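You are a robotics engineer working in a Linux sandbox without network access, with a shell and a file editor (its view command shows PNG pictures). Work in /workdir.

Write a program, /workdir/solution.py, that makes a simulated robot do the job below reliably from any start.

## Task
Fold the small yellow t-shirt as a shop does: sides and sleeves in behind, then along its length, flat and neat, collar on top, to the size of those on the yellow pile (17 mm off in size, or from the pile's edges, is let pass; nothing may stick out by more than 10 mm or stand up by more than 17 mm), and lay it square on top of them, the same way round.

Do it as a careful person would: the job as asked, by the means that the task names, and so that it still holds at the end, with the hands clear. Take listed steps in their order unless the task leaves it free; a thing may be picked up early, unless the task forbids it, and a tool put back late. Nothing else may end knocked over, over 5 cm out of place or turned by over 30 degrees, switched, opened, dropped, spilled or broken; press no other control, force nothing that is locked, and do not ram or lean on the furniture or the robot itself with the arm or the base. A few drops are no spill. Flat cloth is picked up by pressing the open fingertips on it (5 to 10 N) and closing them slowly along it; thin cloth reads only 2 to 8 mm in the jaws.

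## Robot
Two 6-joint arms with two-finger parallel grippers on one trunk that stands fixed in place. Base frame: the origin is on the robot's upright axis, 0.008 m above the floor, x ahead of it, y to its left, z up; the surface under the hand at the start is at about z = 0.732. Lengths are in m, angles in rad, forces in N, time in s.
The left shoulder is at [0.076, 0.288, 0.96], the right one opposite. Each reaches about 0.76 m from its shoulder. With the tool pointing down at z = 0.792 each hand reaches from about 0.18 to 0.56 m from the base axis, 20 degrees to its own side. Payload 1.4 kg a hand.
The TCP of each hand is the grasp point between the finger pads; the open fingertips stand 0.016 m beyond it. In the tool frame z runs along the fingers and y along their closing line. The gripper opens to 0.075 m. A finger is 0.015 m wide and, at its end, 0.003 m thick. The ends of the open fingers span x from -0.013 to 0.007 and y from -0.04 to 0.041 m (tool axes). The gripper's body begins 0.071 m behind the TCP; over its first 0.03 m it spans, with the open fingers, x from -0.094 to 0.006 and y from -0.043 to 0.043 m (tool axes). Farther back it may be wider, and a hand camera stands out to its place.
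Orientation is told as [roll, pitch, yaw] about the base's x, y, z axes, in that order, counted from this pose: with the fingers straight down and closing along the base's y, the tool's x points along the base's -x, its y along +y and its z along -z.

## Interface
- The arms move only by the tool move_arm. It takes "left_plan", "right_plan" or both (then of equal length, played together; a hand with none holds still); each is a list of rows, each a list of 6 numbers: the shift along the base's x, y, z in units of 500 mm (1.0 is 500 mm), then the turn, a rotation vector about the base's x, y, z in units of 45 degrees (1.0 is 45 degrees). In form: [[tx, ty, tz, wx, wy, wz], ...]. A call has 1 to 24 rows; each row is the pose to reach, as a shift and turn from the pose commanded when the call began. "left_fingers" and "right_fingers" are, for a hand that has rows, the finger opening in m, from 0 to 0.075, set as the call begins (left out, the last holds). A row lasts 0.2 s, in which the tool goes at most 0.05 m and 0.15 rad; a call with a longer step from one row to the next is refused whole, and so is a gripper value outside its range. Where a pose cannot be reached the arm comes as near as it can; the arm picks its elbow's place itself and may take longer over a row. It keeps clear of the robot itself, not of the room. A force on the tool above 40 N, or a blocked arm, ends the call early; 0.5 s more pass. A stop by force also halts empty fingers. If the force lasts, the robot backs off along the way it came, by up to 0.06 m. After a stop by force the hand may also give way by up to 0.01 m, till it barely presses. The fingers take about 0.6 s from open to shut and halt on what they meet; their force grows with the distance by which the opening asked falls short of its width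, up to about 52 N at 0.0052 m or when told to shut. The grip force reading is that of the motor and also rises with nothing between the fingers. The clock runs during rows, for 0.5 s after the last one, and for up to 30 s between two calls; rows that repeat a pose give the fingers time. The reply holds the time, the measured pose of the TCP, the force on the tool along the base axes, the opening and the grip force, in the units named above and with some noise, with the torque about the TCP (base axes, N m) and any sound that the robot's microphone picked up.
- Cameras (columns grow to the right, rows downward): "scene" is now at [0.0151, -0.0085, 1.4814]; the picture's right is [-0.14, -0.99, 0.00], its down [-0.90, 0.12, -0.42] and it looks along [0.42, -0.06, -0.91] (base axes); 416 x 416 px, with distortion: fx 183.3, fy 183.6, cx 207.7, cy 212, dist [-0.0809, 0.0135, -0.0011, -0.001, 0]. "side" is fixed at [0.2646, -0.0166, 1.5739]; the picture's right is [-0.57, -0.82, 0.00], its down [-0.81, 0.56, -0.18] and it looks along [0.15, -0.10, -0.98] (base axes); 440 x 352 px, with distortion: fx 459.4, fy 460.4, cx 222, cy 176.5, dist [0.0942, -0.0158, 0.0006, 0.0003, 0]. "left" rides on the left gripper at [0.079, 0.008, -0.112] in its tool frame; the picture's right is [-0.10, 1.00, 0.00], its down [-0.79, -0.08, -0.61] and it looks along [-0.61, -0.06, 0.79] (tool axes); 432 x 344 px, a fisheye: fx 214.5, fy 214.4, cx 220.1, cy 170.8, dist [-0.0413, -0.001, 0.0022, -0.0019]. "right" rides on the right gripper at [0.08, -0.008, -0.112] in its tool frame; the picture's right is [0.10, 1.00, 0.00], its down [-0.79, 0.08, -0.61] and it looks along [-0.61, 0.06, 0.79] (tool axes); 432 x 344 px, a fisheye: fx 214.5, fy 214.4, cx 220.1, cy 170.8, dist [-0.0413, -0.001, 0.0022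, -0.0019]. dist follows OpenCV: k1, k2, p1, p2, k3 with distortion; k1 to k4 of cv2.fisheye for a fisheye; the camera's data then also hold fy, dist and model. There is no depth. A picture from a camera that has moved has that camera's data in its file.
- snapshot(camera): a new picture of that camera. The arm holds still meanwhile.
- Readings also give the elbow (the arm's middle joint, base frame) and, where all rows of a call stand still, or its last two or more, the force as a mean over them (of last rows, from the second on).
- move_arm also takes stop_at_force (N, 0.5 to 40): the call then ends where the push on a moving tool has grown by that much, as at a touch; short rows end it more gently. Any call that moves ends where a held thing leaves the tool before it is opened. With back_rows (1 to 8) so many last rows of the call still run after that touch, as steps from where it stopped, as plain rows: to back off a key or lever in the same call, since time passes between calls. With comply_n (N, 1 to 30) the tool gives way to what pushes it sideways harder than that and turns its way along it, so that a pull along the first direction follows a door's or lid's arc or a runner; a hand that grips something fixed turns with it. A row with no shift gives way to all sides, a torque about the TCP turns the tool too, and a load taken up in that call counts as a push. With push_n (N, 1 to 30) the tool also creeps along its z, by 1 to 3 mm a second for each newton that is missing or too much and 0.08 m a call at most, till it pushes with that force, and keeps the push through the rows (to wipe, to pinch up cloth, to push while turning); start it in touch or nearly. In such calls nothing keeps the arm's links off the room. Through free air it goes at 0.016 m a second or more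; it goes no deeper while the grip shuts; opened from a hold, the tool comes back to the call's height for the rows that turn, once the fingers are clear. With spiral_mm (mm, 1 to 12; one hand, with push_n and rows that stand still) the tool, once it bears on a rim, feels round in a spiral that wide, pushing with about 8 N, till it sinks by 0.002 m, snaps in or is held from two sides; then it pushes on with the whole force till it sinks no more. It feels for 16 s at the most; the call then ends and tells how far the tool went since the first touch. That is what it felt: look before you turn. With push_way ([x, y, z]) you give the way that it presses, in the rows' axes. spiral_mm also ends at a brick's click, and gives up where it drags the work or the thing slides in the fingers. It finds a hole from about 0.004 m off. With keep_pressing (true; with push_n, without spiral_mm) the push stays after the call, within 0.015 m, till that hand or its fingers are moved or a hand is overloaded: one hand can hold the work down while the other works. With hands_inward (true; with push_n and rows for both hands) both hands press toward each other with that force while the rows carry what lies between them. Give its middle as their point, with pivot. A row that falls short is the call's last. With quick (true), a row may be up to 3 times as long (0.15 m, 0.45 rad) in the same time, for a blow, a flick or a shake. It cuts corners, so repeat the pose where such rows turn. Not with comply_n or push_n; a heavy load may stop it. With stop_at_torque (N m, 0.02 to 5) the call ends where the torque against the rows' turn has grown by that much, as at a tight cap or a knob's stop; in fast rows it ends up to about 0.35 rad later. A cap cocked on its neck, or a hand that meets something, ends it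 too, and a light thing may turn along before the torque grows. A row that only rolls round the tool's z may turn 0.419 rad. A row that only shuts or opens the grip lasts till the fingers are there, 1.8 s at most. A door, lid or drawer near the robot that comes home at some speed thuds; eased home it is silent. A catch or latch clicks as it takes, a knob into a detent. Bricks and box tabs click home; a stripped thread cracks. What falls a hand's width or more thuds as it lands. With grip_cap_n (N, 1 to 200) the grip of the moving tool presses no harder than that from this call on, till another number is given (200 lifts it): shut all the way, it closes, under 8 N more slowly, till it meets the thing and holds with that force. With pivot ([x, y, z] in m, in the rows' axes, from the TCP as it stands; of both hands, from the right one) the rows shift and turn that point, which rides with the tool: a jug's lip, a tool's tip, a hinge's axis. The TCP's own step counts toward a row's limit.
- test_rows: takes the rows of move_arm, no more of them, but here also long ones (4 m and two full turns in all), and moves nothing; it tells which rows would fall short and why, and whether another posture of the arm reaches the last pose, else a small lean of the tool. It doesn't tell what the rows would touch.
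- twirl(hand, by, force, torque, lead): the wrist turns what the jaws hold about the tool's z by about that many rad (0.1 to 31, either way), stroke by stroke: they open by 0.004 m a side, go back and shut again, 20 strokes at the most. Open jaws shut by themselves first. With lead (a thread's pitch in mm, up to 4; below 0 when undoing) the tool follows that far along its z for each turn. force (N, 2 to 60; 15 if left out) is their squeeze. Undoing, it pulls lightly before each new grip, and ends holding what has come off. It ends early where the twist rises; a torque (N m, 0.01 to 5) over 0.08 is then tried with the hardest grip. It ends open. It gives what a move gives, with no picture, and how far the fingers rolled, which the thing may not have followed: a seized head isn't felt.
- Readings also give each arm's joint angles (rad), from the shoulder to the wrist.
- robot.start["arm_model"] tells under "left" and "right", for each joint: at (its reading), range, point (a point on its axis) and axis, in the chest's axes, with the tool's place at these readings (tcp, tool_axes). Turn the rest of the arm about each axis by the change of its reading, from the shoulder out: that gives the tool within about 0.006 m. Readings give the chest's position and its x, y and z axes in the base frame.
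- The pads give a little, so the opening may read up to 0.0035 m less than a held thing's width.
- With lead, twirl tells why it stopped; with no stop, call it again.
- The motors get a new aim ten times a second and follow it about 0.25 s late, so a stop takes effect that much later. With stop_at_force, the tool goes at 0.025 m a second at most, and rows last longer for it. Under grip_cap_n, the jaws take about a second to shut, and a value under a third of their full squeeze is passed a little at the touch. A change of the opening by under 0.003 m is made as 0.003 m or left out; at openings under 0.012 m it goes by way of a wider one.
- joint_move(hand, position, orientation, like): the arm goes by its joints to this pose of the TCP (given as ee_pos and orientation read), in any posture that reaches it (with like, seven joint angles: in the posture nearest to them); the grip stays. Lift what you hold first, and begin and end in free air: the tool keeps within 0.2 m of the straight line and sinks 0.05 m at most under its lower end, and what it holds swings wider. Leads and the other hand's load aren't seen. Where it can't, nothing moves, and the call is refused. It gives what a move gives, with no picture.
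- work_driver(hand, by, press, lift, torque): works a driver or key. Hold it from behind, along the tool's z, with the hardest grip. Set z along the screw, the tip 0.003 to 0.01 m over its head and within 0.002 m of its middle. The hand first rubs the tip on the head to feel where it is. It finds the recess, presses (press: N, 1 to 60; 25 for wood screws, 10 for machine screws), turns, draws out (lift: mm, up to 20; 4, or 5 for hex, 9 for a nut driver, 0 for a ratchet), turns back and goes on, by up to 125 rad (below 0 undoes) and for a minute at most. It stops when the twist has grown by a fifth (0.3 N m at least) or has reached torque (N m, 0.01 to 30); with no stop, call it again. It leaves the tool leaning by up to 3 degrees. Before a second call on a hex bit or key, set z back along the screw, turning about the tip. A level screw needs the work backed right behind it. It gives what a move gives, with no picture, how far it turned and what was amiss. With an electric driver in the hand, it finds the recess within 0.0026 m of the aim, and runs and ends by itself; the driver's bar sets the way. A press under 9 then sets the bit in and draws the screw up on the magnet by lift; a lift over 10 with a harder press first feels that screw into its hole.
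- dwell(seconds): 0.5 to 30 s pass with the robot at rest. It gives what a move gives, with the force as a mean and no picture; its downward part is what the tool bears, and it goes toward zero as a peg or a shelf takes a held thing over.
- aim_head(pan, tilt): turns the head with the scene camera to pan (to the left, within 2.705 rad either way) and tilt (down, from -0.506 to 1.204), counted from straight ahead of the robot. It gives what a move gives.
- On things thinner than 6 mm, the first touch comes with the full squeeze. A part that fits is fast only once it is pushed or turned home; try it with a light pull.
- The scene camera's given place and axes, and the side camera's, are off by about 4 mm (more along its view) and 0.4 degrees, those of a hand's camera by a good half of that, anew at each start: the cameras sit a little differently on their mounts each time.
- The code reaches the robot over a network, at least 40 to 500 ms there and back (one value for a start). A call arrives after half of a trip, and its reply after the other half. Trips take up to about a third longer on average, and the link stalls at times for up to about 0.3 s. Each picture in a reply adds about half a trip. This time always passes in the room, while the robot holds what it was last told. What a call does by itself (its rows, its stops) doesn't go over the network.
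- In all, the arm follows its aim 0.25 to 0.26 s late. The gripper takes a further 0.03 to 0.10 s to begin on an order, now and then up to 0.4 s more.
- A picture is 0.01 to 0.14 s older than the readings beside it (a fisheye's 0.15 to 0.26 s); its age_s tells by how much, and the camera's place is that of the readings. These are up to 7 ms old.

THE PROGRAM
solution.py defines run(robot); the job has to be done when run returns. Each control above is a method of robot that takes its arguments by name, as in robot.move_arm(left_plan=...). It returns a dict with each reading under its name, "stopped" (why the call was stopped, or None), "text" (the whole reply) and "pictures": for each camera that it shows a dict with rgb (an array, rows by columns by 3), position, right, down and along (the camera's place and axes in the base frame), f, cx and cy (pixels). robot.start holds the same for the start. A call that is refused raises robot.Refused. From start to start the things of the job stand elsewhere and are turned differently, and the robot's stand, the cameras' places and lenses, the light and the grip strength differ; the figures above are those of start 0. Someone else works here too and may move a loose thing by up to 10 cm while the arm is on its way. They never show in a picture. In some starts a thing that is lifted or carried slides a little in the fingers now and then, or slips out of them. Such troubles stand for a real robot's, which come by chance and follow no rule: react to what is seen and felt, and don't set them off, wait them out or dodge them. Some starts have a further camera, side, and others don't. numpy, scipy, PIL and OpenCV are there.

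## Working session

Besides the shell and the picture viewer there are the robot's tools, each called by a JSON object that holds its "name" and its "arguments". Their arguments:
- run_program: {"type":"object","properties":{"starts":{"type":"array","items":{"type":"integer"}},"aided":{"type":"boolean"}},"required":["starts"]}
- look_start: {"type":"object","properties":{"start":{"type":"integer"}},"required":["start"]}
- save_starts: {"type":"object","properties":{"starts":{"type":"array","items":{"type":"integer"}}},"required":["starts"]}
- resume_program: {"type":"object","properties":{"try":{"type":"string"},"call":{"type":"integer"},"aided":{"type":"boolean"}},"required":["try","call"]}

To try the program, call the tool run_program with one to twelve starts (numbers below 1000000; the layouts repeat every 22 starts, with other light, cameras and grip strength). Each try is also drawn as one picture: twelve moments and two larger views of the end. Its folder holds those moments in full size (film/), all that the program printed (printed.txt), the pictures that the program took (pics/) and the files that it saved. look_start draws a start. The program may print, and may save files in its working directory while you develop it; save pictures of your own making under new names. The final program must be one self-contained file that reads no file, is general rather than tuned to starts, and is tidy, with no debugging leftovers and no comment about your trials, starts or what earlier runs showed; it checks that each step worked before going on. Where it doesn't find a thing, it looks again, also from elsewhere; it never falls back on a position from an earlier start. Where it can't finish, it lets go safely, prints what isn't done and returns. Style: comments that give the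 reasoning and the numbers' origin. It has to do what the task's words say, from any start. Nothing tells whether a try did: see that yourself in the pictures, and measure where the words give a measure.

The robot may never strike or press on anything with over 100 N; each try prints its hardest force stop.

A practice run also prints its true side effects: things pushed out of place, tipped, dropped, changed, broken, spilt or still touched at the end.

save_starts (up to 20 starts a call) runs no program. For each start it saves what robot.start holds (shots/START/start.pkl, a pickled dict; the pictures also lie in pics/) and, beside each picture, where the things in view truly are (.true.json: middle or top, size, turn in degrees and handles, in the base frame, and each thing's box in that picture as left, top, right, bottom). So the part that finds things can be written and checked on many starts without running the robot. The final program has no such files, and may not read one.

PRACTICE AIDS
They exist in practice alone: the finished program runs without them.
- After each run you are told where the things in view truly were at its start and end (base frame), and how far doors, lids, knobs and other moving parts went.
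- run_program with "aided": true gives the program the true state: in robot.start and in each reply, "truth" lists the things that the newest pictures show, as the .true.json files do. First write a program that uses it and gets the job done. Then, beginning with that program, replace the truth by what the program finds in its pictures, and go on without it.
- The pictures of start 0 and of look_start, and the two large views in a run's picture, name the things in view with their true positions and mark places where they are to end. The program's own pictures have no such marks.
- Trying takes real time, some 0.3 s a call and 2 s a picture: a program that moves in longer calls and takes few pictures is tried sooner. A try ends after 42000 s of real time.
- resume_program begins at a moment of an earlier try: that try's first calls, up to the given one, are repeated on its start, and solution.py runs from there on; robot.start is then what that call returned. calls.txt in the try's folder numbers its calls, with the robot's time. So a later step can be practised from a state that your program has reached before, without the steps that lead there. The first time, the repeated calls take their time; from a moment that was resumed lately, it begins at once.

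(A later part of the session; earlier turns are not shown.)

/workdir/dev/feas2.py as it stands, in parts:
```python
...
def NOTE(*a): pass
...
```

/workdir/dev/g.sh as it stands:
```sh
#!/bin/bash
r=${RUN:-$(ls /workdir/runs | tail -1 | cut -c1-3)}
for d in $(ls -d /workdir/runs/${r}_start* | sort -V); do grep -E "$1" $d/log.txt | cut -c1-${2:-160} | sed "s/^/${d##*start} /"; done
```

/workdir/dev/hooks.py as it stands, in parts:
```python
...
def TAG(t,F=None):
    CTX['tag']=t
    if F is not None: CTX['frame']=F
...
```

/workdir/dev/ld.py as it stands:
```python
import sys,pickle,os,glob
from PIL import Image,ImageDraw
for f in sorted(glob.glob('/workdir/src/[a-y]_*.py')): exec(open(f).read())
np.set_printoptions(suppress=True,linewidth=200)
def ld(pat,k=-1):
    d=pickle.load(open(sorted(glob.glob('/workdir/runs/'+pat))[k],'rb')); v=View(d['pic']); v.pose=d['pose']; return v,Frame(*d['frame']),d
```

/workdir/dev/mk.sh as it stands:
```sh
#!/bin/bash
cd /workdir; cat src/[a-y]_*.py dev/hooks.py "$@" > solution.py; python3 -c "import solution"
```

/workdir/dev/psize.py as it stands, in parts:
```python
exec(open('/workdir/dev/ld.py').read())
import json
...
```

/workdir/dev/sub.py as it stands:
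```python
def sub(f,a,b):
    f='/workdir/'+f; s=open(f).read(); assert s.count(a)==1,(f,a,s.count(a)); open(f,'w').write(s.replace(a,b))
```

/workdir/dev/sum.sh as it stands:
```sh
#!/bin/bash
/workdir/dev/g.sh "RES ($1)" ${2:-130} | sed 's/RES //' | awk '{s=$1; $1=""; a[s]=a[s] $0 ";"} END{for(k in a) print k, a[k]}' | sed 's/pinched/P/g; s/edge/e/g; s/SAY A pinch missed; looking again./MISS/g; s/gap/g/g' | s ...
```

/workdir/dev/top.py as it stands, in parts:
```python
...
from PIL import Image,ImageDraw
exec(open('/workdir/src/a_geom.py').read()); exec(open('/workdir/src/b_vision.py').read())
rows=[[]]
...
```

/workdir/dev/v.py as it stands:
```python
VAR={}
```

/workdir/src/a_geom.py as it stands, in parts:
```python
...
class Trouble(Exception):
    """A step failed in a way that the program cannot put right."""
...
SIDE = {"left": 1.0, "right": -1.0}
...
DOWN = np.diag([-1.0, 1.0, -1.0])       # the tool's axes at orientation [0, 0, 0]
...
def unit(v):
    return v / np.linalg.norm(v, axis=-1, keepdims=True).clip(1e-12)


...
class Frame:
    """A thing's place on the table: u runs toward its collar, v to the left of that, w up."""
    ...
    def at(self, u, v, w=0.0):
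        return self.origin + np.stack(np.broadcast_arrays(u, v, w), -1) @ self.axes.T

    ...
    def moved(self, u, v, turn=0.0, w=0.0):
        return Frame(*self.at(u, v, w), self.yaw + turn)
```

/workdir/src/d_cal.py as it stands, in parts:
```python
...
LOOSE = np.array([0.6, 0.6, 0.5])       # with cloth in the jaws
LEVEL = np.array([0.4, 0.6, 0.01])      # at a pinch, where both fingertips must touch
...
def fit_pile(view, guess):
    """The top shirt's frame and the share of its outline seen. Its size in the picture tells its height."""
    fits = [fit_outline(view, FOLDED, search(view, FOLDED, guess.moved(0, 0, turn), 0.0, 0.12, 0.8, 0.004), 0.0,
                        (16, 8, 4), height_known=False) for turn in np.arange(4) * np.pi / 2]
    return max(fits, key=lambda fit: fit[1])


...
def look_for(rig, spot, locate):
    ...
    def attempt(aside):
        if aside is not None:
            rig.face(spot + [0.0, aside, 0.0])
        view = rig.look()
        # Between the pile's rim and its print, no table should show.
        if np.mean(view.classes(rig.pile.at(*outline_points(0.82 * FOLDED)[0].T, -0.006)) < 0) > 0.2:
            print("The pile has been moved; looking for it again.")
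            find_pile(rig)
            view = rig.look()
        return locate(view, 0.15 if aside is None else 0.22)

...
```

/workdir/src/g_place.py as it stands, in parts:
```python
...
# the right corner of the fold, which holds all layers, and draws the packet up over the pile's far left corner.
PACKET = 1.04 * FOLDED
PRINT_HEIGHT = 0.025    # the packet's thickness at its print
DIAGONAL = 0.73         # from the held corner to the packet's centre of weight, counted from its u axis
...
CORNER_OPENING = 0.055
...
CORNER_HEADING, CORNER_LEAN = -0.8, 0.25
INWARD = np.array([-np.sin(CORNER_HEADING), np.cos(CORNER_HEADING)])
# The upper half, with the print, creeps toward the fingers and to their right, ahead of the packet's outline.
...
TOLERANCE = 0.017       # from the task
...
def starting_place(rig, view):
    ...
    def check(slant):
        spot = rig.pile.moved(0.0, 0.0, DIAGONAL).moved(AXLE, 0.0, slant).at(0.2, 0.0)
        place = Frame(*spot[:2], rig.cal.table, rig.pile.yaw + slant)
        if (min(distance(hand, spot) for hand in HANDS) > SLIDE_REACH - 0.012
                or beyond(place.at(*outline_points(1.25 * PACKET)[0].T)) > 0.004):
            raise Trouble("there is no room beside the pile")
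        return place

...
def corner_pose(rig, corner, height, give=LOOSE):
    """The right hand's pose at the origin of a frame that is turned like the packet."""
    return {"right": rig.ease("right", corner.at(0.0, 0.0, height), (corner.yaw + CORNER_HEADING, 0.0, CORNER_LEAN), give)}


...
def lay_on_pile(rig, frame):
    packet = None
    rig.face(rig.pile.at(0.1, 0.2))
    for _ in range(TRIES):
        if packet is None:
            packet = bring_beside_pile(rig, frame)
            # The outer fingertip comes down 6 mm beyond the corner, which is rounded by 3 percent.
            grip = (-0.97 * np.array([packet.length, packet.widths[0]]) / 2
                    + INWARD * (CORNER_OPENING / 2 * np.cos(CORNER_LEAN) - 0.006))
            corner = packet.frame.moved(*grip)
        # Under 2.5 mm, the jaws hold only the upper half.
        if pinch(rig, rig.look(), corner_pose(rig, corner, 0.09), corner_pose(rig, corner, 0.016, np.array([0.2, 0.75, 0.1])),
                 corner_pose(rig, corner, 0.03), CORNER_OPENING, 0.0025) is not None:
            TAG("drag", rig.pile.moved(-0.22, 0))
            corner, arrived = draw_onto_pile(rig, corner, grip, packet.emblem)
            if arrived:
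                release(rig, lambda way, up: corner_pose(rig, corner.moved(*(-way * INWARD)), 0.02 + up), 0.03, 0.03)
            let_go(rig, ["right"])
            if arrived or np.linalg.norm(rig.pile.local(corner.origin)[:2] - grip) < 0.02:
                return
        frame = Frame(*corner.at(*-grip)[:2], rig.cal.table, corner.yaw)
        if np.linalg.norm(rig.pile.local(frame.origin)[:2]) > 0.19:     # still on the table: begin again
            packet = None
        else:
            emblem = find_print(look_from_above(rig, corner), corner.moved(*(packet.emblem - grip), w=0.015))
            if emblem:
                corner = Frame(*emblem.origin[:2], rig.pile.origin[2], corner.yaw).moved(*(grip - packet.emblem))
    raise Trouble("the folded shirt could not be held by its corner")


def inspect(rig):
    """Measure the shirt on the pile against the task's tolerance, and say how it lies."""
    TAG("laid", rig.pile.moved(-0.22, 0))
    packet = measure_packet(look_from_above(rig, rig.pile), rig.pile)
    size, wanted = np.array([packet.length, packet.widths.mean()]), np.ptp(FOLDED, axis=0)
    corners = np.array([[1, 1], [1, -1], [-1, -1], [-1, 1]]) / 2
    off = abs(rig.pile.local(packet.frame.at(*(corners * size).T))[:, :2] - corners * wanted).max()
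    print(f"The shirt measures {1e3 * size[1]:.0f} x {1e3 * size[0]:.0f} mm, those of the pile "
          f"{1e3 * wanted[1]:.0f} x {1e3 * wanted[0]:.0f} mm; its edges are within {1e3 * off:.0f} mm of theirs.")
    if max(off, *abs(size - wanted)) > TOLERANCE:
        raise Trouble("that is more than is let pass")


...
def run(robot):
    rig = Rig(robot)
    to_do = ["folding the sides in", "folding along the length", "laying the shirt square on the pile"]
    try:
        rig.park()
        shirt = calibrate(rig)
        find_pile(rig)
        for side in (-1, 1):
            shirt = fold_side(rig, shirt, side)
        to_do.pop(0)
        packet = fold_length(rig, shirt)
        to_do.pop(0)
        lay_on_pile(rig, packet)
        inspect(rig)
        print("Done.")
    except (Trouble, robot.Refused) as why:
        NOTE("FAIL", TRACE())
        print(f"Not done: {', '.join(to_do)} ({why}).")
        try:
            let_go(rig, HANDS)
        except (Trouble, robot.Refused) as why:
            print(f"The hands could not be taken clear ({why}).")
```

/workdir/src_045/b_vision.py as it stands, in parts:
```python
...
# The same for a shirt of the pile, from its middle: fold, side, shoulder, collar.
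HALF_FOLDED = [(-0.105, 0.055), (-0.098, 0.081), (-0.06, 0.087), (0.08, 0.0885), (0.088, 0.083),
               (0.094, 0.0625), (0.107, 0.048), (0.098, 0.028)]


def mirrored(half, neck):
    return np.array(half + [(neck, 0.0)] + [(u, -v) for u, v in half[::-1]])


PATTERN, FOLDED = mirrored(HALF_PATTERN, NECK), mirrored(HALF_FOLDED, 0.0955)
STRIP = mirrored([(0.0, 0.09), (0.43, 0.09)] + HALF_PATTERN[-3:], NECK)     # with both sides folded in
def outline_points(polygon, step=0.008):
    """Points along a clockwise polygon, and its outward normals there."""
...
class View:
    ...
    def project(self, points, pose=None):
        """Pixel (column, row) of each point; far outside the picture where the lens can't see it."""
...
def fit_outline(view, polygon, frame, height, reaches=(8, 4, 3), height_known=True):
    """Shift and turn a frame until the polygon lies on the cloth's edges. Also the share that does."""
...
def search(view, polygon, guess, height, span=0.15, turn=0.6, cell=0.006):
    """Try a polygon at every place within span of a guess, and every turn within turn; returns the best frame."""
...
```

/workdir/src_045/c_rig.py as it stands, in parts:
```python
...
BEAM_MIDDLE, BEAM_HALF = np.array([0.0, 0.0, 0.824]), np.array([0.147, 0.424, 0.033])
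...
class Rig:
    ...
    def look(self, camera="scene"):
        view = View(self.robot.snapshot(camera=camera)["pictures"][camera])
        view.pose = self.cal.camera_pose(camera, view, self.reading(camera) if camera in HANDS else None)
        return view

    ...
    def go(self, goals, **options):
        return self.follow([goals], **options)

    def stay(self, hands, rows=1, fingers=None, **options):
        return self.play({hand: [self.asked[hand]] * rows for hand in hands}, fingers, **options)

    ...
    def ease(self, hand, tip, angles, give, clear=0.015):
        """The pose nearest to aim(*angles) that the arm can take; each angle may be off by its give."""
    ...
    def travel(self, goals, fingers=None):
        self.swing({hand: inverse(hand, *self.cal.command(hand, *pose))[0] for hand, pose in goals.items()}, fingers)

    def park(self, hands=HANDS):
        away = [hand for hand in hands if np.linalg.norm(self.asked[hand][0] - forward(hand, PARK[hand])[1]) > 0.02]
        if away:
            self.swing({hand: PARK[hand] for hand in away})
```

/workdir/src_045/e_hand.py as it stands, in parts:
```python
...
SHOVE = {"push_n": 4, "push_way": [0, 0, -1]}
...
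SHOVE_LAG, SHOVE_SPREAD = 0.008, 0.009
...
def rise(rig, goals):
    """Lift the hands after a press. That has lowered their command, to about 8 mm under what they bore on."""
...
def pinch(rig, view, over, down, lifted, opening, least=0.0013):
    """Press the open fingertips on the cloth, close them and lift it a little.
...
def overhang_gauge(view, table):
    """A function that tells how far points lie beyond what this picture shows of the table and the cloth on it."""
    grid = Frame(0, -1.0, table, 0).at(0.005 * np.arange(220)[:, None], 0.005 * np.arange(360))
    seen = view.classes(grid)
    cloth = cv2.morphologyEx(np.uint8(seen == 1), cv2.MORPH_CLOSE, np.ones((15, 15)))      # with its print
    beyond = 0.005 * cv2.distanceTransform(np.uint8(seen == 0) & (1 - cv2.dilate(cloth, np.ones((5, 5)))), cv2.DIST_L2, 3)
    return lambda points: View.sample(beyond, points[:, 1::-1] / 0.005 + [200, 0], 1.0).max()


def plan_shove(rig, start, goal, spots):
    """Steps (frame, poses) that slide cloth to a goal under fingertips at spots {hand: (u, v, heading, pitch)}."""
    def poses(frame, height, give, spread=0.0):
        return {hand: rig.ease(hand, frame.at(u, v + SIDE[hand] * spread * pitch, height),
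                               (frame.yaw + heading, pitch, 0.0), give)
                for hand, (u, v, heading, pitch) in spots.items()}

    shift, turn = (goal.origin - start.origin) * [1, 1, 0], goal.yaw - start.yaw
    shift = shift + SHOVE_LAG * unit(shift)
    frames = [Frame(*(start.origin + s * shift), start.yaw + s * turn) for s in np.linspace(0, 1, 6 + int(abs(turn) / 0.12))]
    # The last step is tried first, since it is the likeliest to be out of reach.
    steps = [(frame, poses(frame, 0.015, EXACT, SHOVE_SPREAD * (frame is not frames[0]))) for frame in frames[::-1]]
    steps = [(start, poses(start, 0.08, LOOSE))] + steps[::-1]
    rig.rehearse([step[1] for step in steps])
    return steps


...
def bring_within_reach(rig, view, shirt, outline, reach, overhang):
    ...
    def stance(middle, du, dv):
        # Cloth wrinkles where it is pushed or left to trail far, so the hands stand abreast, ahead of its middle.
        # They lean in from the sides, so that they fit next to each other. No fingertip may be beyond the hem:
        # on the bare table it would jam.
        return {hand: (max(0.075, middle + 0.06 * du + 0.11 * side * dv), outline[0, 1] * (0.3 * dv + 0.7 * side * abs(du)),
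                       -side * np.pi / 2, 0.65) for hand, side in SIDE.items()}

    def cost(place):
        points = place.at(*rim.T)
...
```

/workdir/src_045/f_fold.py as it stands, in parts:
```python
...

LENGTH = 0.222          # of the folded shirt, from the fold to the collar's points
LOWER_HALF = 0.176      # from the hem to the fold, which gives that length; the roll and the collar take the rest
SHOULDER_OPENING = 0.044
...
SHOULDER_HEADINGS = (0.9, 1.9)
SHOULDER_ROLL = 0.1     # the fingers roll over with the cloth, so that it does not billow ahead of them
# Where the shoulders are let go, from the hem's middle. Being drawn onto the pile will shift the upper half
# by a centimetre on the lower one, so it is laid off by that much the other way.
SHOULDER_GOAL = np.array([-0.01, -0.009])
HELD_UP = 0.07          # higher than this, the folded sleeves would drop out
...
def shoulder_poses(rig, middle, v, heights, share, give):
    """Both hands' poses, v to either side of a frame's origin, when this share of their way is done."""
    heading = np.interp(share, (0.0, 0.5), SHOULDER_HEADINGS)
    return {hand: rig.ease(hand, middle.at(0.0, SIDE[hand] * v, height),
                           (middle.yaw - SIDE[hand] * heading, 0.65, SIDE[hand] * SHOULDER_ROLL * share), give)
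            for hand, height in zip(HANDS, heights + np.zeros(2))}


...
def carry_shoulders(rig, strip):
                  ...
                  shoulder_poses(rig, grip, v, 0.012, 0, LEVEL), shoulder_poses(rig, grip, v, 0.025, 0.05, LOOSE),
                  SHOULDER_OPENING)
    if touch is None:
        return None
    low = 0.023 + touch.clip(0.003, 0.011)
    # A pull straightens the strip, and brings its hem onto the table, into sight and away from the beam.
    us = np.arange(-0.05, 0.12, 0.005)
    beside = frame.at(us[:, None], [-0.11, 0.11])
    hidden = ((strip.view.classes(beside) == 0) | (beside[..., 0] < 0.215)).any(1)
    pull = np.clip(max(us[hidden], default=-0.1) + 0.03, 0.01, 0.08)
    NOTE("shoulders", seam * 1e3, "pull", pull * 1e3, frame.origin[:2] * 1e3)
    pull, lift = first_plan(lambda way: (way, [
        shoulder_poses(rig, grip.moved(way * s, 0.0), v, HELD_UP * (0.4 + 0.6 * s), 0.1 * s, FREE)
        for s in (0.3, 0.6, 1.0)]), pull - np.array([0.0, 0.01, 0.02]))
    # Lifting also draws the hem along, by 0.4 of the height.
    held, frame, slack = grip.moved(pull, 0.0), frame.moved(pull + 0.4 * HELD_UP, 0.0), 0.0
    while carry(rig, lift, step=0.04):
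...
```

View /tmp/a.png

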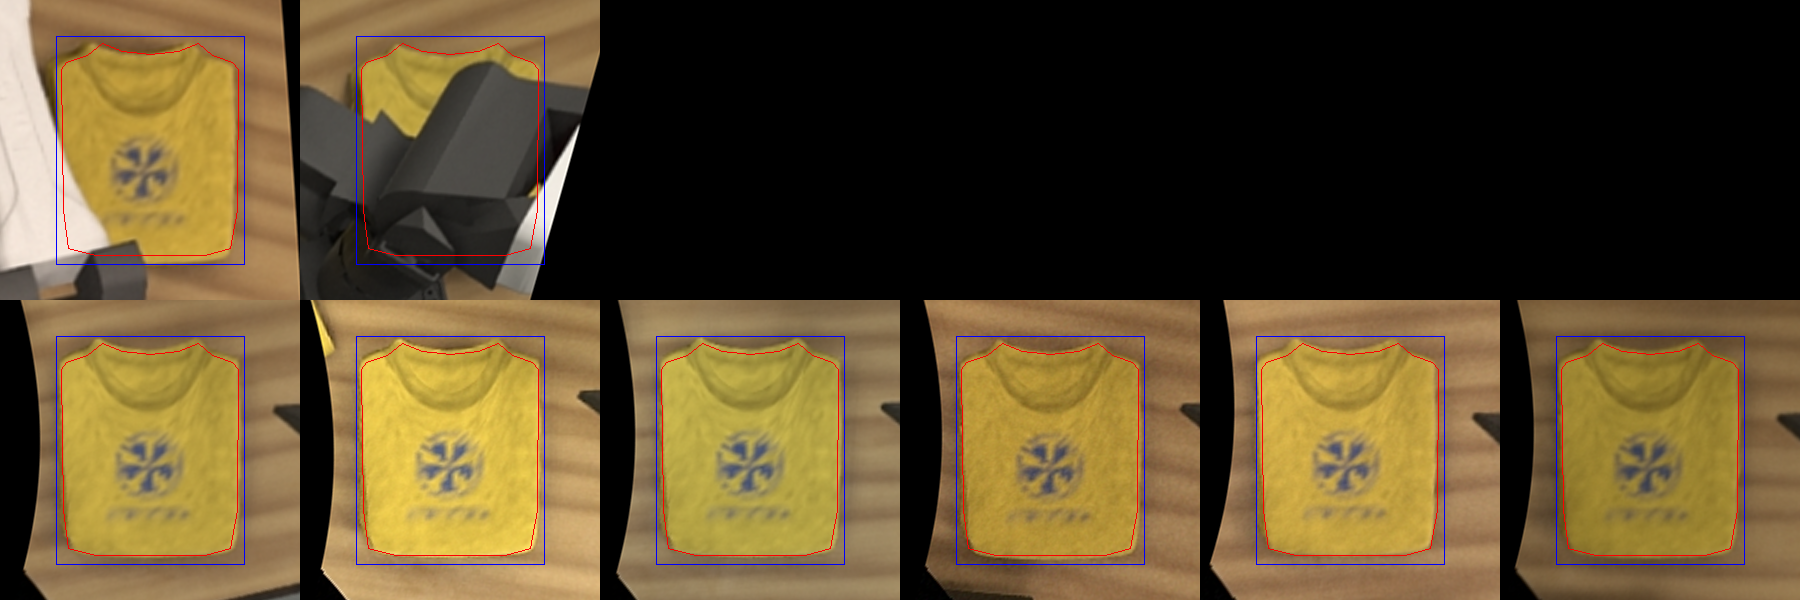

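```bash
cd /workdir; cat > dev/zoom.py <<'E'
"""zoom.py files: top views, contrast enhanced, 10 mm ticks"""
exec(open('/workdir/dev/ld.py').read())
ims=[]; q=float(os.environ.get('Q',0.0008)); n=int(os.environ.get('N',6))
for f in sys.argv[1:]:
    v,F,d=ld(f.split('runs/')[-1]); P=F.moved(0.22,0); g=0.135-np.arange(int(0.27/q))*q; h=0.12-np.arange(int(0.24/q))*q
    uv=v.project(P.at(g[:,None],h,0.018)).astype(np.float32); a=cv2.remap(d['pic']['rgb'],uv[...,0],uv[...,1],2).astype(np.float32); a*=190/np.percentile(a[...,0],80)
    y=a.mean(2); a=(a+3*(cv2.GaussianBlur(y,(0,0),1)-cv2.GaussianBlur(y,(0,0),6))[...,None]).clip(0,255).astype(np.uint8)
    for x in np.arange(-0.11,0.111,0.01): cv2.line(a,(int((0.12-x)/q),len(g)-5),(int((0.12-x)/q),len(g)),(0,0,255))
    for su in(-1,1):
        for sv in(-1,1): x,y=int((0.12-sv*0.0945)/q),int((0.135-su*0.1145)/q); cv2.polylines(a,[np.array([[x+12*sv,y],[x,y],[x,y+12*su]])],False,(0,0,255))
    cv2.putText(a,f.split('runs/')[-1].replace('_start',':').split('/')[0]+' '+f.split('_')[-1][:-4],(3,12),0,0.4,(255,0,255)); ims.append(a)
ims+=[ims[0]*0]*(-len(ims)%n)
Image.fromarray(np.vstack([np.hstack(ims[k:k+n]) for k in range(0,len(ims),n)])).save('/tmp/a.png')
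E
python3 dev/zoom.py $(for k in packet laid; do for s in 046_start1 046_start2 046_start4 046_start17 046_start20 044_start12; do ls runs/$s/v*t_$k.pkl | tail -1; done; done); RUN=046 dev/sum.sh 'strip|packet|shove' | cut -c1-330
```

```text
1  shove [0 108] 0.0 [260 227]; strip [170 173] [90 85 82 87 88] [85 85 86 86 87]; shove [-115 -167] -8.6 [175 40]; strip [159 175] [92 91 73 86 88] [79 79 86 87 86]; shove [12 48] -11.9 [174 60]; strip [167 173] [87 86 78 86 87] [87 86 84 86 87]; packet 218 [171 189] [-2 -1] 0.4 em [-6 1]; packet 214 [178 189] [3 -6] -1.6 em [-
2  shove [-37 -24] 0.0 [230 38]; strip [166 175] [85 84 83 87 90] [83 84 85 86 86]; shove [-48 0] 0.0 [186 40]; strip [169 173] [86 85 84 87 87] [85 85 85 86 88]; packet 221 [170 183] [3 6] 0.0 em [-10 2]; packet 216 [173 188] [2 -4] -2.3 em [-11 0];
4  strip [168 180] [85 85 86 90 92] [85 86 87 88 91]; packet 222 [186 193] [5 -1] 0.2 em [-6 -2]; packet 216 [190 201] [1 -2] 2.4 em [-9 -6];
7  shove [-26 26] 0.0 [205 153]; strip [165 175] [86 84 83 87 88] [82 84 85 87 87]; shove [-44 -87] -2.5 [171 54]; strip [163 176] [82 82 85 88 87] [84 83 83 87 89]; packet 215 [172 185] [1 8] -0.4 em [-14 2]; packet 211 [176 187] [2 -4] 0.3 em [-18 1];
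9  strip [162 180] [83 83 84 89 92] [82 83 86 88 89]; packet 215 [183 194] [0 5] 1.9 em [-12 1]; packet 211 [183 200] [1 -6] -1.4 em [-14 -1];
11  strip [163 175] [85 83 84 87 89] [83 83 84 86 87]; packet 213 [175 192] [0 6] -1.2 em [-7 0]; packet 212 [178 197] [3 -6] -0.2 em [-11 -1];
16  strip [160 181] [81 82 86 89 90] [78 84 86 88 90]; packet 218 [178 189] [3 6] 0.9 em [-9 2]; packet 211 [177 193] [5 0] 1.4 em [-11 0];
17  shove [0 -48] 0.0 [232 63]; strip [166 174] [85 83 84 86 89] [84 84 85 85 87]; shove [-47 -24] 0.0 [182 38]; strip [167 175] [83 85 86 86 86] [89 84 84 87 89]; packet 219 [178 184] [10 9] -0.1 em [-5 -6]; packet 216 [179 186] [4 0] -0.4 em [-10 -10];
20  strip [167 173] [86 83 83 86 88] [82 85 85 86 86]; shove [-63 -167] -5.2 [184 30]; strip [164 174] [85 83 82 86 92] [80 83 86 87 83]; packet 219 [172 191] [5 7] -2.5 em [-7 -2]; packet 213 [178 185] [2 -3] 1.5 em [-11 -5];
21  shove [-26 -26] 0.0 [232 110]; strip [162 177] [84 82 84 87 89] [80 83 85 88 88]; shove [-48 0] 0.0 [191 127]; strip [161 176] [85 82 83 87 89] [79 83 84 86 88]; packet 214 [171 190] [1 6] -0.2 em [-7 3]; packet 215 [173 194] [3 -1] 1.8 em [-10 0];
```

View /tmp/a.png

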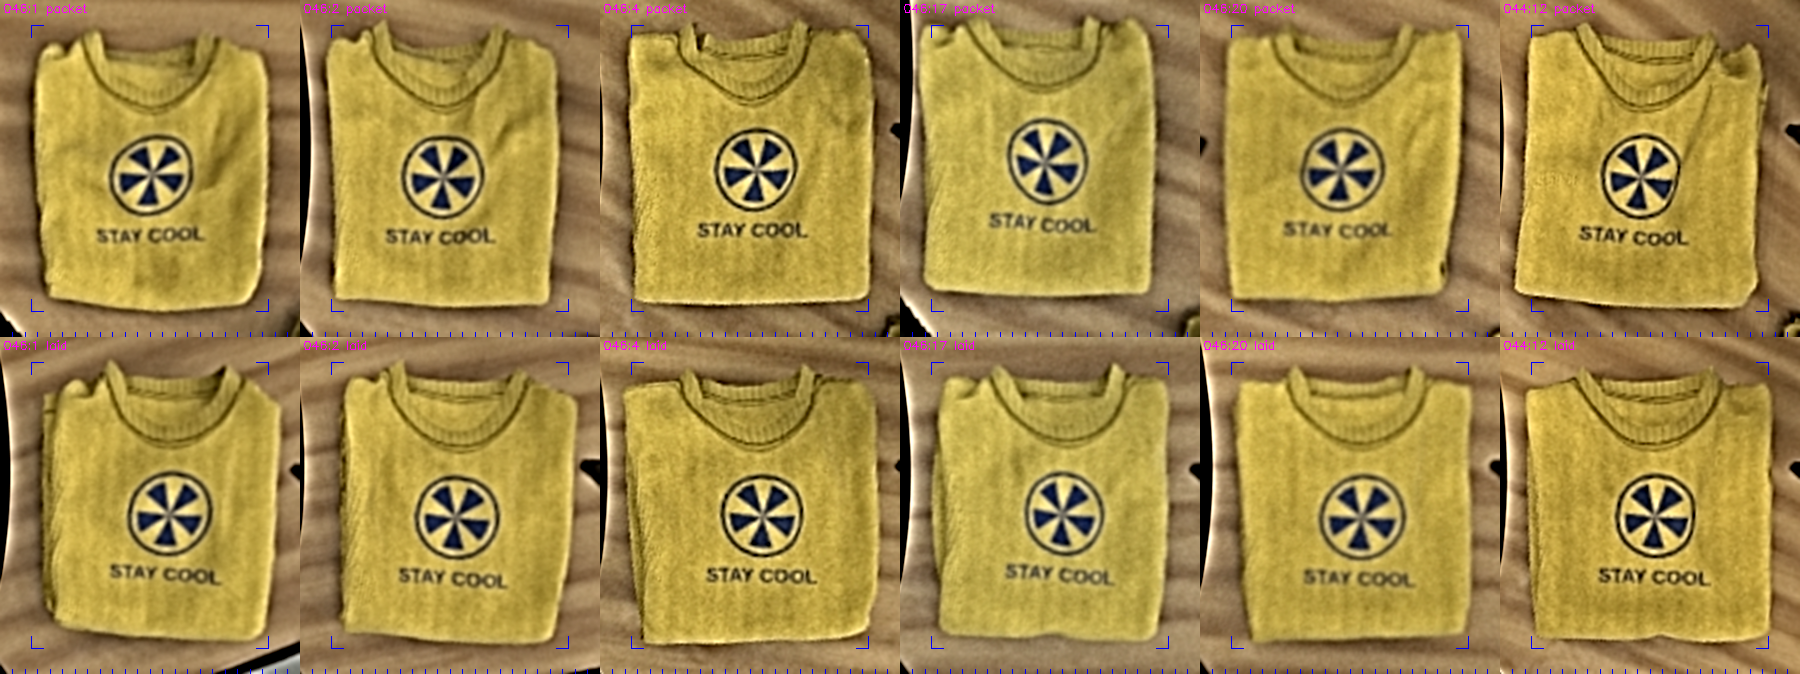

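```bash
cd /workdir; python3 - <<'E'
exec(open('dev/sub.py').read())
sub('src/b_vision.py','''HALF_FOLDED = [(-0.105, 0.055), (-0.098, 0.081), (-0.06, 0.087), (0.08, 0.0885), (0.088, 0.083),
               (0.094, 0.0625), (0.107, 0.048), (0.098, 0.028)]
''','''HALF_FOLDED = [(-0.108, 0.056), (-0.1, 0.083), (-0.061, 0.089), (0.082, 0.0905), (0.09, 0.085),
               (0.096, 0.064), (0.11, 0.049), (0.1, 0.029)]
PILE_EDGE = -0.008      # its rounded sides are widest this far under its top
''')
sub('src/b_vision.py','mirrored(HALF_FOLDED, 0.0955)','mirrored(HALF_FOLDED, 0.098)')
sub('src/d_cal.py','''    fits = [fit_outline(view, FOLDED, search(view, FOLDED, guess.moved(0, 0, turn), 0.0, 0.12, 0.8, 0.004), 0.0,
                        (16, 8, 4), height_known=False) for turn in np.arange(4) * np.pi / 2]
''','''    places = [search(view, FOLDED, guess.moved(0, 0, k * np.pi / 2), PILE_EDGE, 0.12, 0.8, 0.004) for k in range(4)]
    fits = [fit_outline(view, FOLDED, place, PILE_EDGE, (16, 8, 4), height_known=False) for place in places]
''')
sub('src/d_cal.py','outline_points(0.82 * FOLDED)[0].T, -0.006)','outline_points(0.8 * FOLDED)[0].T, PILE_EDGE)')
sub('src/g_place.py','PACKET = 1.04 * FOLDED\n','PACKET = FOLDED * [1.02, 1.04]\n')
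sub('src/g_place.py','outline_points(1.25 * PACKET)','outline_points(1.23 * PACKET)')
sub('src/f_fold.py','''LENGTH = 0.222          # of the folded shirt, from the fold to the collar's points
LOWER_HALF = 0.176 ''','''LENGTH = 0.228          # from the fold to the collar's points; drawing it onto the pile shortens it by 5 mm
LOWER_HALF = 0.169 ''')
sub('src/f_fold.py','''SHOULDER_ROLL = 0.1     # the fingers roll over with the cloth, so that it does not billow ahead of them
''','')
sub('src/f_fold.py','SIDE[hand] * SHOULDER_ROLL * share','0.0')
sub('src/f_fold.py','SHOULDER_GOAL = np.array([-0.01, -0.009])','SHOULDER_GOAL = np.array([-0.023, -0.009])')
sub('src/f_fold.py','(beside[..., 0] < 0.215)','(beside[..., 0] < BEAM_HALF[0] + 0.075)')
sub('src/e_hand.py','''    beyond = 0.005 * cv2.distanceTransform(np.uint8(seen == 0) & (1 - cv2.dilate(cloth, np.ones((5, 5)))), cv2.DIST_L2, 3)
''','''    unknown = np.uint8(seen == 0) & (1 - cv2.dilate(cloth, np.ones((5, 5))))
    beyond = 0.005 * cv2.distanceTransform(unknown, cv2.DIST_L2, 3)
''')
sub('src/e_hand.py','''    shift = shift + SHOVE_LAG * unit(shift)
    frames = [Frame(*(start.origin + s * shift), start.yaw + s * turn) for s in np.linspace(0, 1, 6 + int(abs(turn) / 0.12))]
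''','''    shift, count = shift + SHOVE_LAG * unit(shift), 6 + int(abs(turn) / 0.12)
    frames = [Frame(*(start.origin + s * shift), start.yaw + s * turn) for s in np.linspace(0, 1, count)]
''')
sub('src/e_hand.py','''        return {hand: (max(0.075, middle + 0.06 * du + 0.11 * side * dv), outline[0, 1] * (0.3 * dv + 0.7 * side * abs(du)),
                       -side * np.pi / 2, 0.65) for hand, side in SIDE.items()}
''','''        return {hand: (max(0.075, middle + 0.06 * du + 0.11 * side * dv),
                       outline[0, 1] * (0.3 * dv + 0.7 * side * abs(du)), -side * np.pi / 2, 0.65)
                for hand, side in SIDE.items()}
''')
sub('src/g_place.py','''    return {"right": rig.ease("right", corner.at(0.0, 0.0, height), (corner.yaw + CORNER_HEADING, 0.0, CORNER_LEAN), give)}
''','''    angles = corner.yaw + CORNER_HEADING, 0.0, CORNER_LEAN
    return {"right": rig.ease("right", corner.at(0.0, 0.0, height), angles, give)}
''')
sub('src/g_place.py','''        # Under 2.5 mm, the jaws hold only the upper half.
        if pinch(rig, rig.look(), corner_pose(rig, corner, 0.09), corner_pose(rig, corner, 0.016, np.array([0.2, 0.75, 0.1])),
                 corner_pose(rig, corner, 0.03), CORNER_OPENING, 0.0025) is not None:
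''','''        poses = [corner_pose(rig, corner, *step) for step in ((0.09, LOOSE), (0.016, CORNER_GIVE), (0.03, LOOSE))]
        # Under 2.5 mm, the jaws hold only the upper half.
        if pinch(rig, rig.look(), *poses, CORNER_OPENING, 0.0025) is not None:
''')
sub('src/g_place.py','''INWARD = np.array''','''CORNER_GIVE = np.array([0.2, 0.75, 0.1])        # at this pinch only the pitch may be far off
INWARD = np.array''')
sub('src/g_place.py','''def inspect(rig):''','''def pat_flat(rig):
    """Press once on each corner: the pinches and the fold's ends leave puffs there of up to 6 mm."""
    def pose(spot, height, give):
        return {"right": rig.ease("right", rig.pile.at(*spot, height), (rig.pile.yaw, 0.0, 0.0), give)}

    # With the jaws 5 cm apart, the outer fingertip comes down 2 cm in from the side.
    for spot in ((-0.082, -0.043), (0.082, -0.043), (0.082, 0.043), (-0.082, 0.043)):
        over, down = pose(spot, 0.08, LOOSE), pose(spot, 0.018, LEVEL)
        rig.travel(over, fingers=0.05)
        if not rig.go(down):
            rig.stay(down, 4, **SHOVE)
        rise(rig, over)
    rig.park()


def inspect(rig):''')
sub('src/g_place.py','''    if max(off, *abs(size - wanted)) > TOLERANCE:
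        raise Trouble("that is more than is let pass")
''','''    if max(off, *abs(size - wanted)) > TOLERANCE:
        raise Trouble("its size or its place is farther off than is let pass")
''')
sub('src/g_place.py','''        inspect(rig)
''','''        TAG("pat", rig.pile)
        pat_flat(rig)
        inspect(rig)
''')
sub('src/g_place.py','''    except (Trouble, robot.Refused) as why:
        NOTE''','''    except Exception as why:        # whatever has gone wrong, the hands must not be left on the cloth
        NOTE''')
E
cat dev/feas2.py; grep -n 'FOLDED' src/*.py | cut -c1-150
```

```text
exec(open('/workdir/dev/ld.py').read())
sys.path.insert(0,'/workdir/dev'); import lay,time
def NOTE(*a): pass
Rig.rehearse=lambda s,p:None
ims=[]
for s in range(22):
    F,P=lay.layout(s); rig=Rig.__new__(Rig); rig.cal=Calibration(); rig.cal.table=F.origin[2]; rig.pile=Frame(*P.origin,P.yaw); frame=Frame(0.33,0.03,F.origin[2],np.pi+F.yaw)
    if glob.glob(f'/workdir/runs/034_start{s}/v*turn*'):
        view,frame,_=ld(f'034_start{s}/v*turn*',0); frame=frame.moved(0.22,0); og=overhang_gauge
        d=pickle.load(open(f'/workdir/state/cal_{s}.pkl','rb')); rig.cal.errors,rig.cal.table=d['errors'],d['table']
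    else: view=None; og=overhang_gauge; overhang_gauge=lambda *a:(lambda p:0)
    out=[]
    try:
        goal=starting_place(rig,view); out.append('turn %.1f d %.2f gap %.0f'%(goal.yaw-P.yaw,distance('right',goal.origin),1e3*pile_distance(rig,goal,PACKET)))
        for k in range(5):
            st=plan_slide(rig,frame,goal); out.append(f"{list(st[0][1])[0][0]}{np.degrees(st[-1][0].yaw-frame.yaw):.0f}°/{np.linalg.norm(st[-1][0].origin-frame.origin):.2f}"); frame=st[-1][0]
            if np.linalg.norm(frame.origin-goal.origin)<0.03 and abs(wrap(frame.yaw-goal.yaw))<0.1: break
        def trav(g,fingers=None):
            (h,(t,A)),=g.items(); y,l,p=Rotation.from_matrix(A@DOWN).as_euler('ZXY'); out.append('%s%.2f'%(h[0],l)); raise KeyError
        rig.travel=trav
        for th in (goal,rig.pile):
            try: look_from_above(rig,th)
            except KeyError: pass
        grip=np.array([-0.092,-0.074])
        for f,g,w,give in((goal,grip,0.016,np.array([0.2,0.75,0.1])),(rig.pile,grip-0.013,0.02,LOOSE)):
            A=corner_pose(rig,f,g,w,give)['right'][1]; y,l,p=Rotation.from_matrix(A@DOWN).as_euler('ZXY'); out.append('(%.1f %.1f %.1f)'%(y-f.yaw,-p,l))
    except Trouble as e: out.append(str(e))
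    overhang_gauge=og
    print(s,*out)
    if view:
        r=0.004; uv=view.project(Frame(0,0,F.origin[2],0).at(1.05-np.arange(220)[:,None]*r,0.2-np.arange(260)*r)).astype(np.float32)
        im=Image.fromarray(cv2.remap(view.lens['rgb'],uv[...,0],uv[...,1],1)); D=ImageDraw.Draw(im); D.polygon([((0.2-q[1])/r,(1.05-q[0])/r) for q in goal.at(*PACKET.T)],outline=(0,0,255)); D.text((3,3),str(s),fill=(255,0,255)); ims.append(np.array(im))
Image.fromarray(np.vstack([np.hstack(ims[:6]),np.hstack(ims[6:])])).save('/tmp/a.png')
src/b_vision.py:14:HALF_FOLDED = [(-0.108, 0.056), (-0.1, 0.083), (-0.061, 0.089), (0.082, 0.0905), (0.09, 0.085),
src/b_vision.py:23:PATTERN, FOLDED = mirrored(HALF_PATTERN, NECK), mirrored(HALF_FOLDED, 0.098)
src/d_cal.py:105:    places = [search(view, FOLDED, guess.moved(0, 0, k * np.pi / 2), PILE_EDGE, 0.12, 0.8, 0.004) for k in range(4)]
src/d_cal.py:106:    fits = [fit_outline(view, FOLDED, place, PILE_EDGE, (16, 8, 4), height_known=False) for place in places]
src/d_cal.py:116:        guess = search(rig.look(), FOLDED, Frame(*spot[:2], rig.cal.table, 0.0), 0.02, span, np.pi / 2, 0.008)
src/d_cal.py:137:        if np.mean(view.classes(rig.pile.at(*outline_points(0.8 * FOLDED)[0].T, PILE_EDGE)) < 0) > 0.2:
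src/g_place.py:9:PACKET = FOLDED * [1.02, 1.04]
src/g_place.py:243:    size, wanted = np.array([packet.length, packet.widths.mean()]), np.ptp(FOLDED, axis=0)
```

```bash
cd /workdir; python3 - <<'E'
exec(open('dev/sub.py').read())
sub('dev/feas2.py','corner_pose(rig,f,g,w,give)','corner_pose(rig,f.moved(*g),w,give)')
sub('dev/feas2.py','''    except Trouble as e''','''        for sp in ((-0.082, -0.043), (0.082, -0.043), (0.082, 0.043), (-0.082, 0.043)):
            rig.ease('right',rig.pile.at(*sp,0.08),(rig.pile.yaw,0,0),LOOSE); A=rig.ease('right',rig.pile.at(*sp,0.018),(rig.pile.yaw,0,0),LEVEL)[1]; out.append('p%.1f'%-Rotation.from_matrix(A@DOWN).as_euler('ZXY')[2])
    except Trouble as e''')
E
python3 dev/feas2.py | cut -c1-170; dev/mk.sh dev/v.py
```

```text
0 turn 0.3 d 0.55 gap 40 r167°/0.31 r-0°/0.17 r0.46 r0.40 (-0.8 -0.0 0.2) (-0.8 -0.0 0.3) p-0.0 p-0.0 p-0.0 p-0.0
1 turn 0.3 d 0.71 gap 40 l179°/0.21 l-0°/0.21 l0°/0.02 l0°/0.02 l0°/0.02 r0.85 r0.40 (-0.8 0.4 0.3) (-0.8 -0.0 0.3) p-0.0 p0.2 p0.3 p-0.0
2 turn 0.3 d 0.57 gap 40 r-165°/0.39 r0.55 r0.40 (-0.8 0.0 0.2) (-0.8 -0.0 0.2) p-0.0 p-0.0 p-0.0 p-0.0
3 turn 0.3 d 0.47 gap 40 r-150°/0.26 r0.40 r0.40 (-0.8 0.0 0.2) (-0.8 -0.0 0.2) p-0.0 p-0.0 p-0.0 p-0.0
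4 turn 0.3 d 0.47 gap 40 r-156°/0.33 r0.40 r0.40 (-0.8 -0.0 0.2) (-0.8 -0.0 0.3) p-0.0 p-0.0 p-0.0 p-0.0
5 turn 0.3 d 0.48 gap 40 r-141°/0.33 r0.40 r0.41 (-0.8 -0.0 0.2) (-0.8 -0.0 0.3) p-0.0 p0.2 p-0.0 p-0.0
6 turn 0.3 d 0.69 gap 40 r-153°/0.19 r0°/0.21 r-0.76 r0.48 (-0.8 0.5 0.3) (-0.8 -0.0 0.3) p-0.0 p0.5 p0.5 p-0.0
7 turn 0.3 d 0.46 gap 40 r-127°/0.11 r0.40 r0.40 (-0.8 0.0 0.2) (-0.8 -0.0 0.2) p-0.0 p-0.0 p-0.0 p-0.0
8 turn 0.3 d 0.46 gap 40 r-151°/0.27 r0.40 r0.40 (-0.8 0.0 0.2) (-0.8 -0.0 0.2) p-0.0 p-0.0 p-0.0 p-0.0
9 turn 0.3 d 0.54 gap 40 r-164°/0.39 r0.43 r0.40 (-0.8 -0.0 0.2) (-0.8 -0.0 0.3) p-0.0 p-0.0 p-0.0 p-0.0
10 turn 0.3 d 0.57 gap 40 l-160°/0.23 r0°/0.11 r0.55 r0.40 (-0.8 0.0 0.2) (-0.8 -0.0 0.2) p-0.0 p-0.0 p-0.0 p-0.0
11 turn 0.3 d 0.41 gap 40 r-155°/0.23 r0.40 r0.40 (-0.8 -0.0 0.2) (-0.8 -0.0 0.2) p-0.0 p-0.0 p-0.0 p-0.0
12 turn 0.3 d 0.46 gap 40 r-149°/0.32 r0.40 r0.40 (-0.8 0.0 0.2) (-0.8 -0.0 0.2) p-0.0 p0.0 p-0.0 p-0.0
13 turn 0.4 d 0.63 gap 42 r178°/0.41 r0°/0.21 r0.61 r0.40 (-0.8 0.0 0.3) (-0.8 -0.0 0.3) p-0.0 p0.1 p0.1 p-0.0
14 turn 0.3 d 0.62 gap 40 r-159°/0.25 r0°/0.18 r-0.57 r-0.40 (-0.8 0.3 0.3) (-0.8 0.0 0.2) p-0.0 p0.5 p0.4 p-0.0
15 turn 0.3 d 0.61 gap 40 r166°/0.40 r0°/0.21 r0.62 r0.40 (-0.8 0.1 0.3) (-0.8 -0.0 0.3) p-0.0 p0.1 p0.1 p-0.0
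16 turn 0.3 d 0.53 gap 40 r-154°/0.28 r0.40 r0.40 (-0.8 0.0 0.3) (-0.8 -0.0 0.2) p-0.0 p-0.0 p-0.0 p-0.0
17 turn 0.3 d 0.62 gap 40 r-154°/0.17 r0°/0.21 r0.63 r0.40 (-0.8 0.1 0.3) (-0.8 -0.0 0.2) p-0.0 p0.2 p0.1 p-0.0
18 turn 0.3 d 0.47 gap 40 r-152°/0.23 r0.40 r0.40 (-0.8 0.0 0.2) (-0.8 -0.0 0.3) p-0.0 p-0.0 p-0.0 p-0.0
19 turn 0.3 d 0.56 gap 40 r171°/0.33 r0°/0.19 r0.48 r0.40 (-0.8 -0.0 0.2) (-0.8 -0.0 0.2) p-0.0 p-0.0 p-0.0 p-0.0
20 turn 0.3 d 0.62 gap 40 r-152°/0.22 r0°/0.14 r0.60 r0.40 (-0.8 0.1 0.3) (-0.8 0.0 0.3) p-0.0 p0.2 p0.1 p-0.0
21 turn 0.3 d 0.49 gap 40 r-150°/0.34 r0.40 r0.40 (-0.8 -0.0 0.2) (-0.8 -0.0 0.3) p-0.0 p-0.0 p-0.0 p-0.0
```

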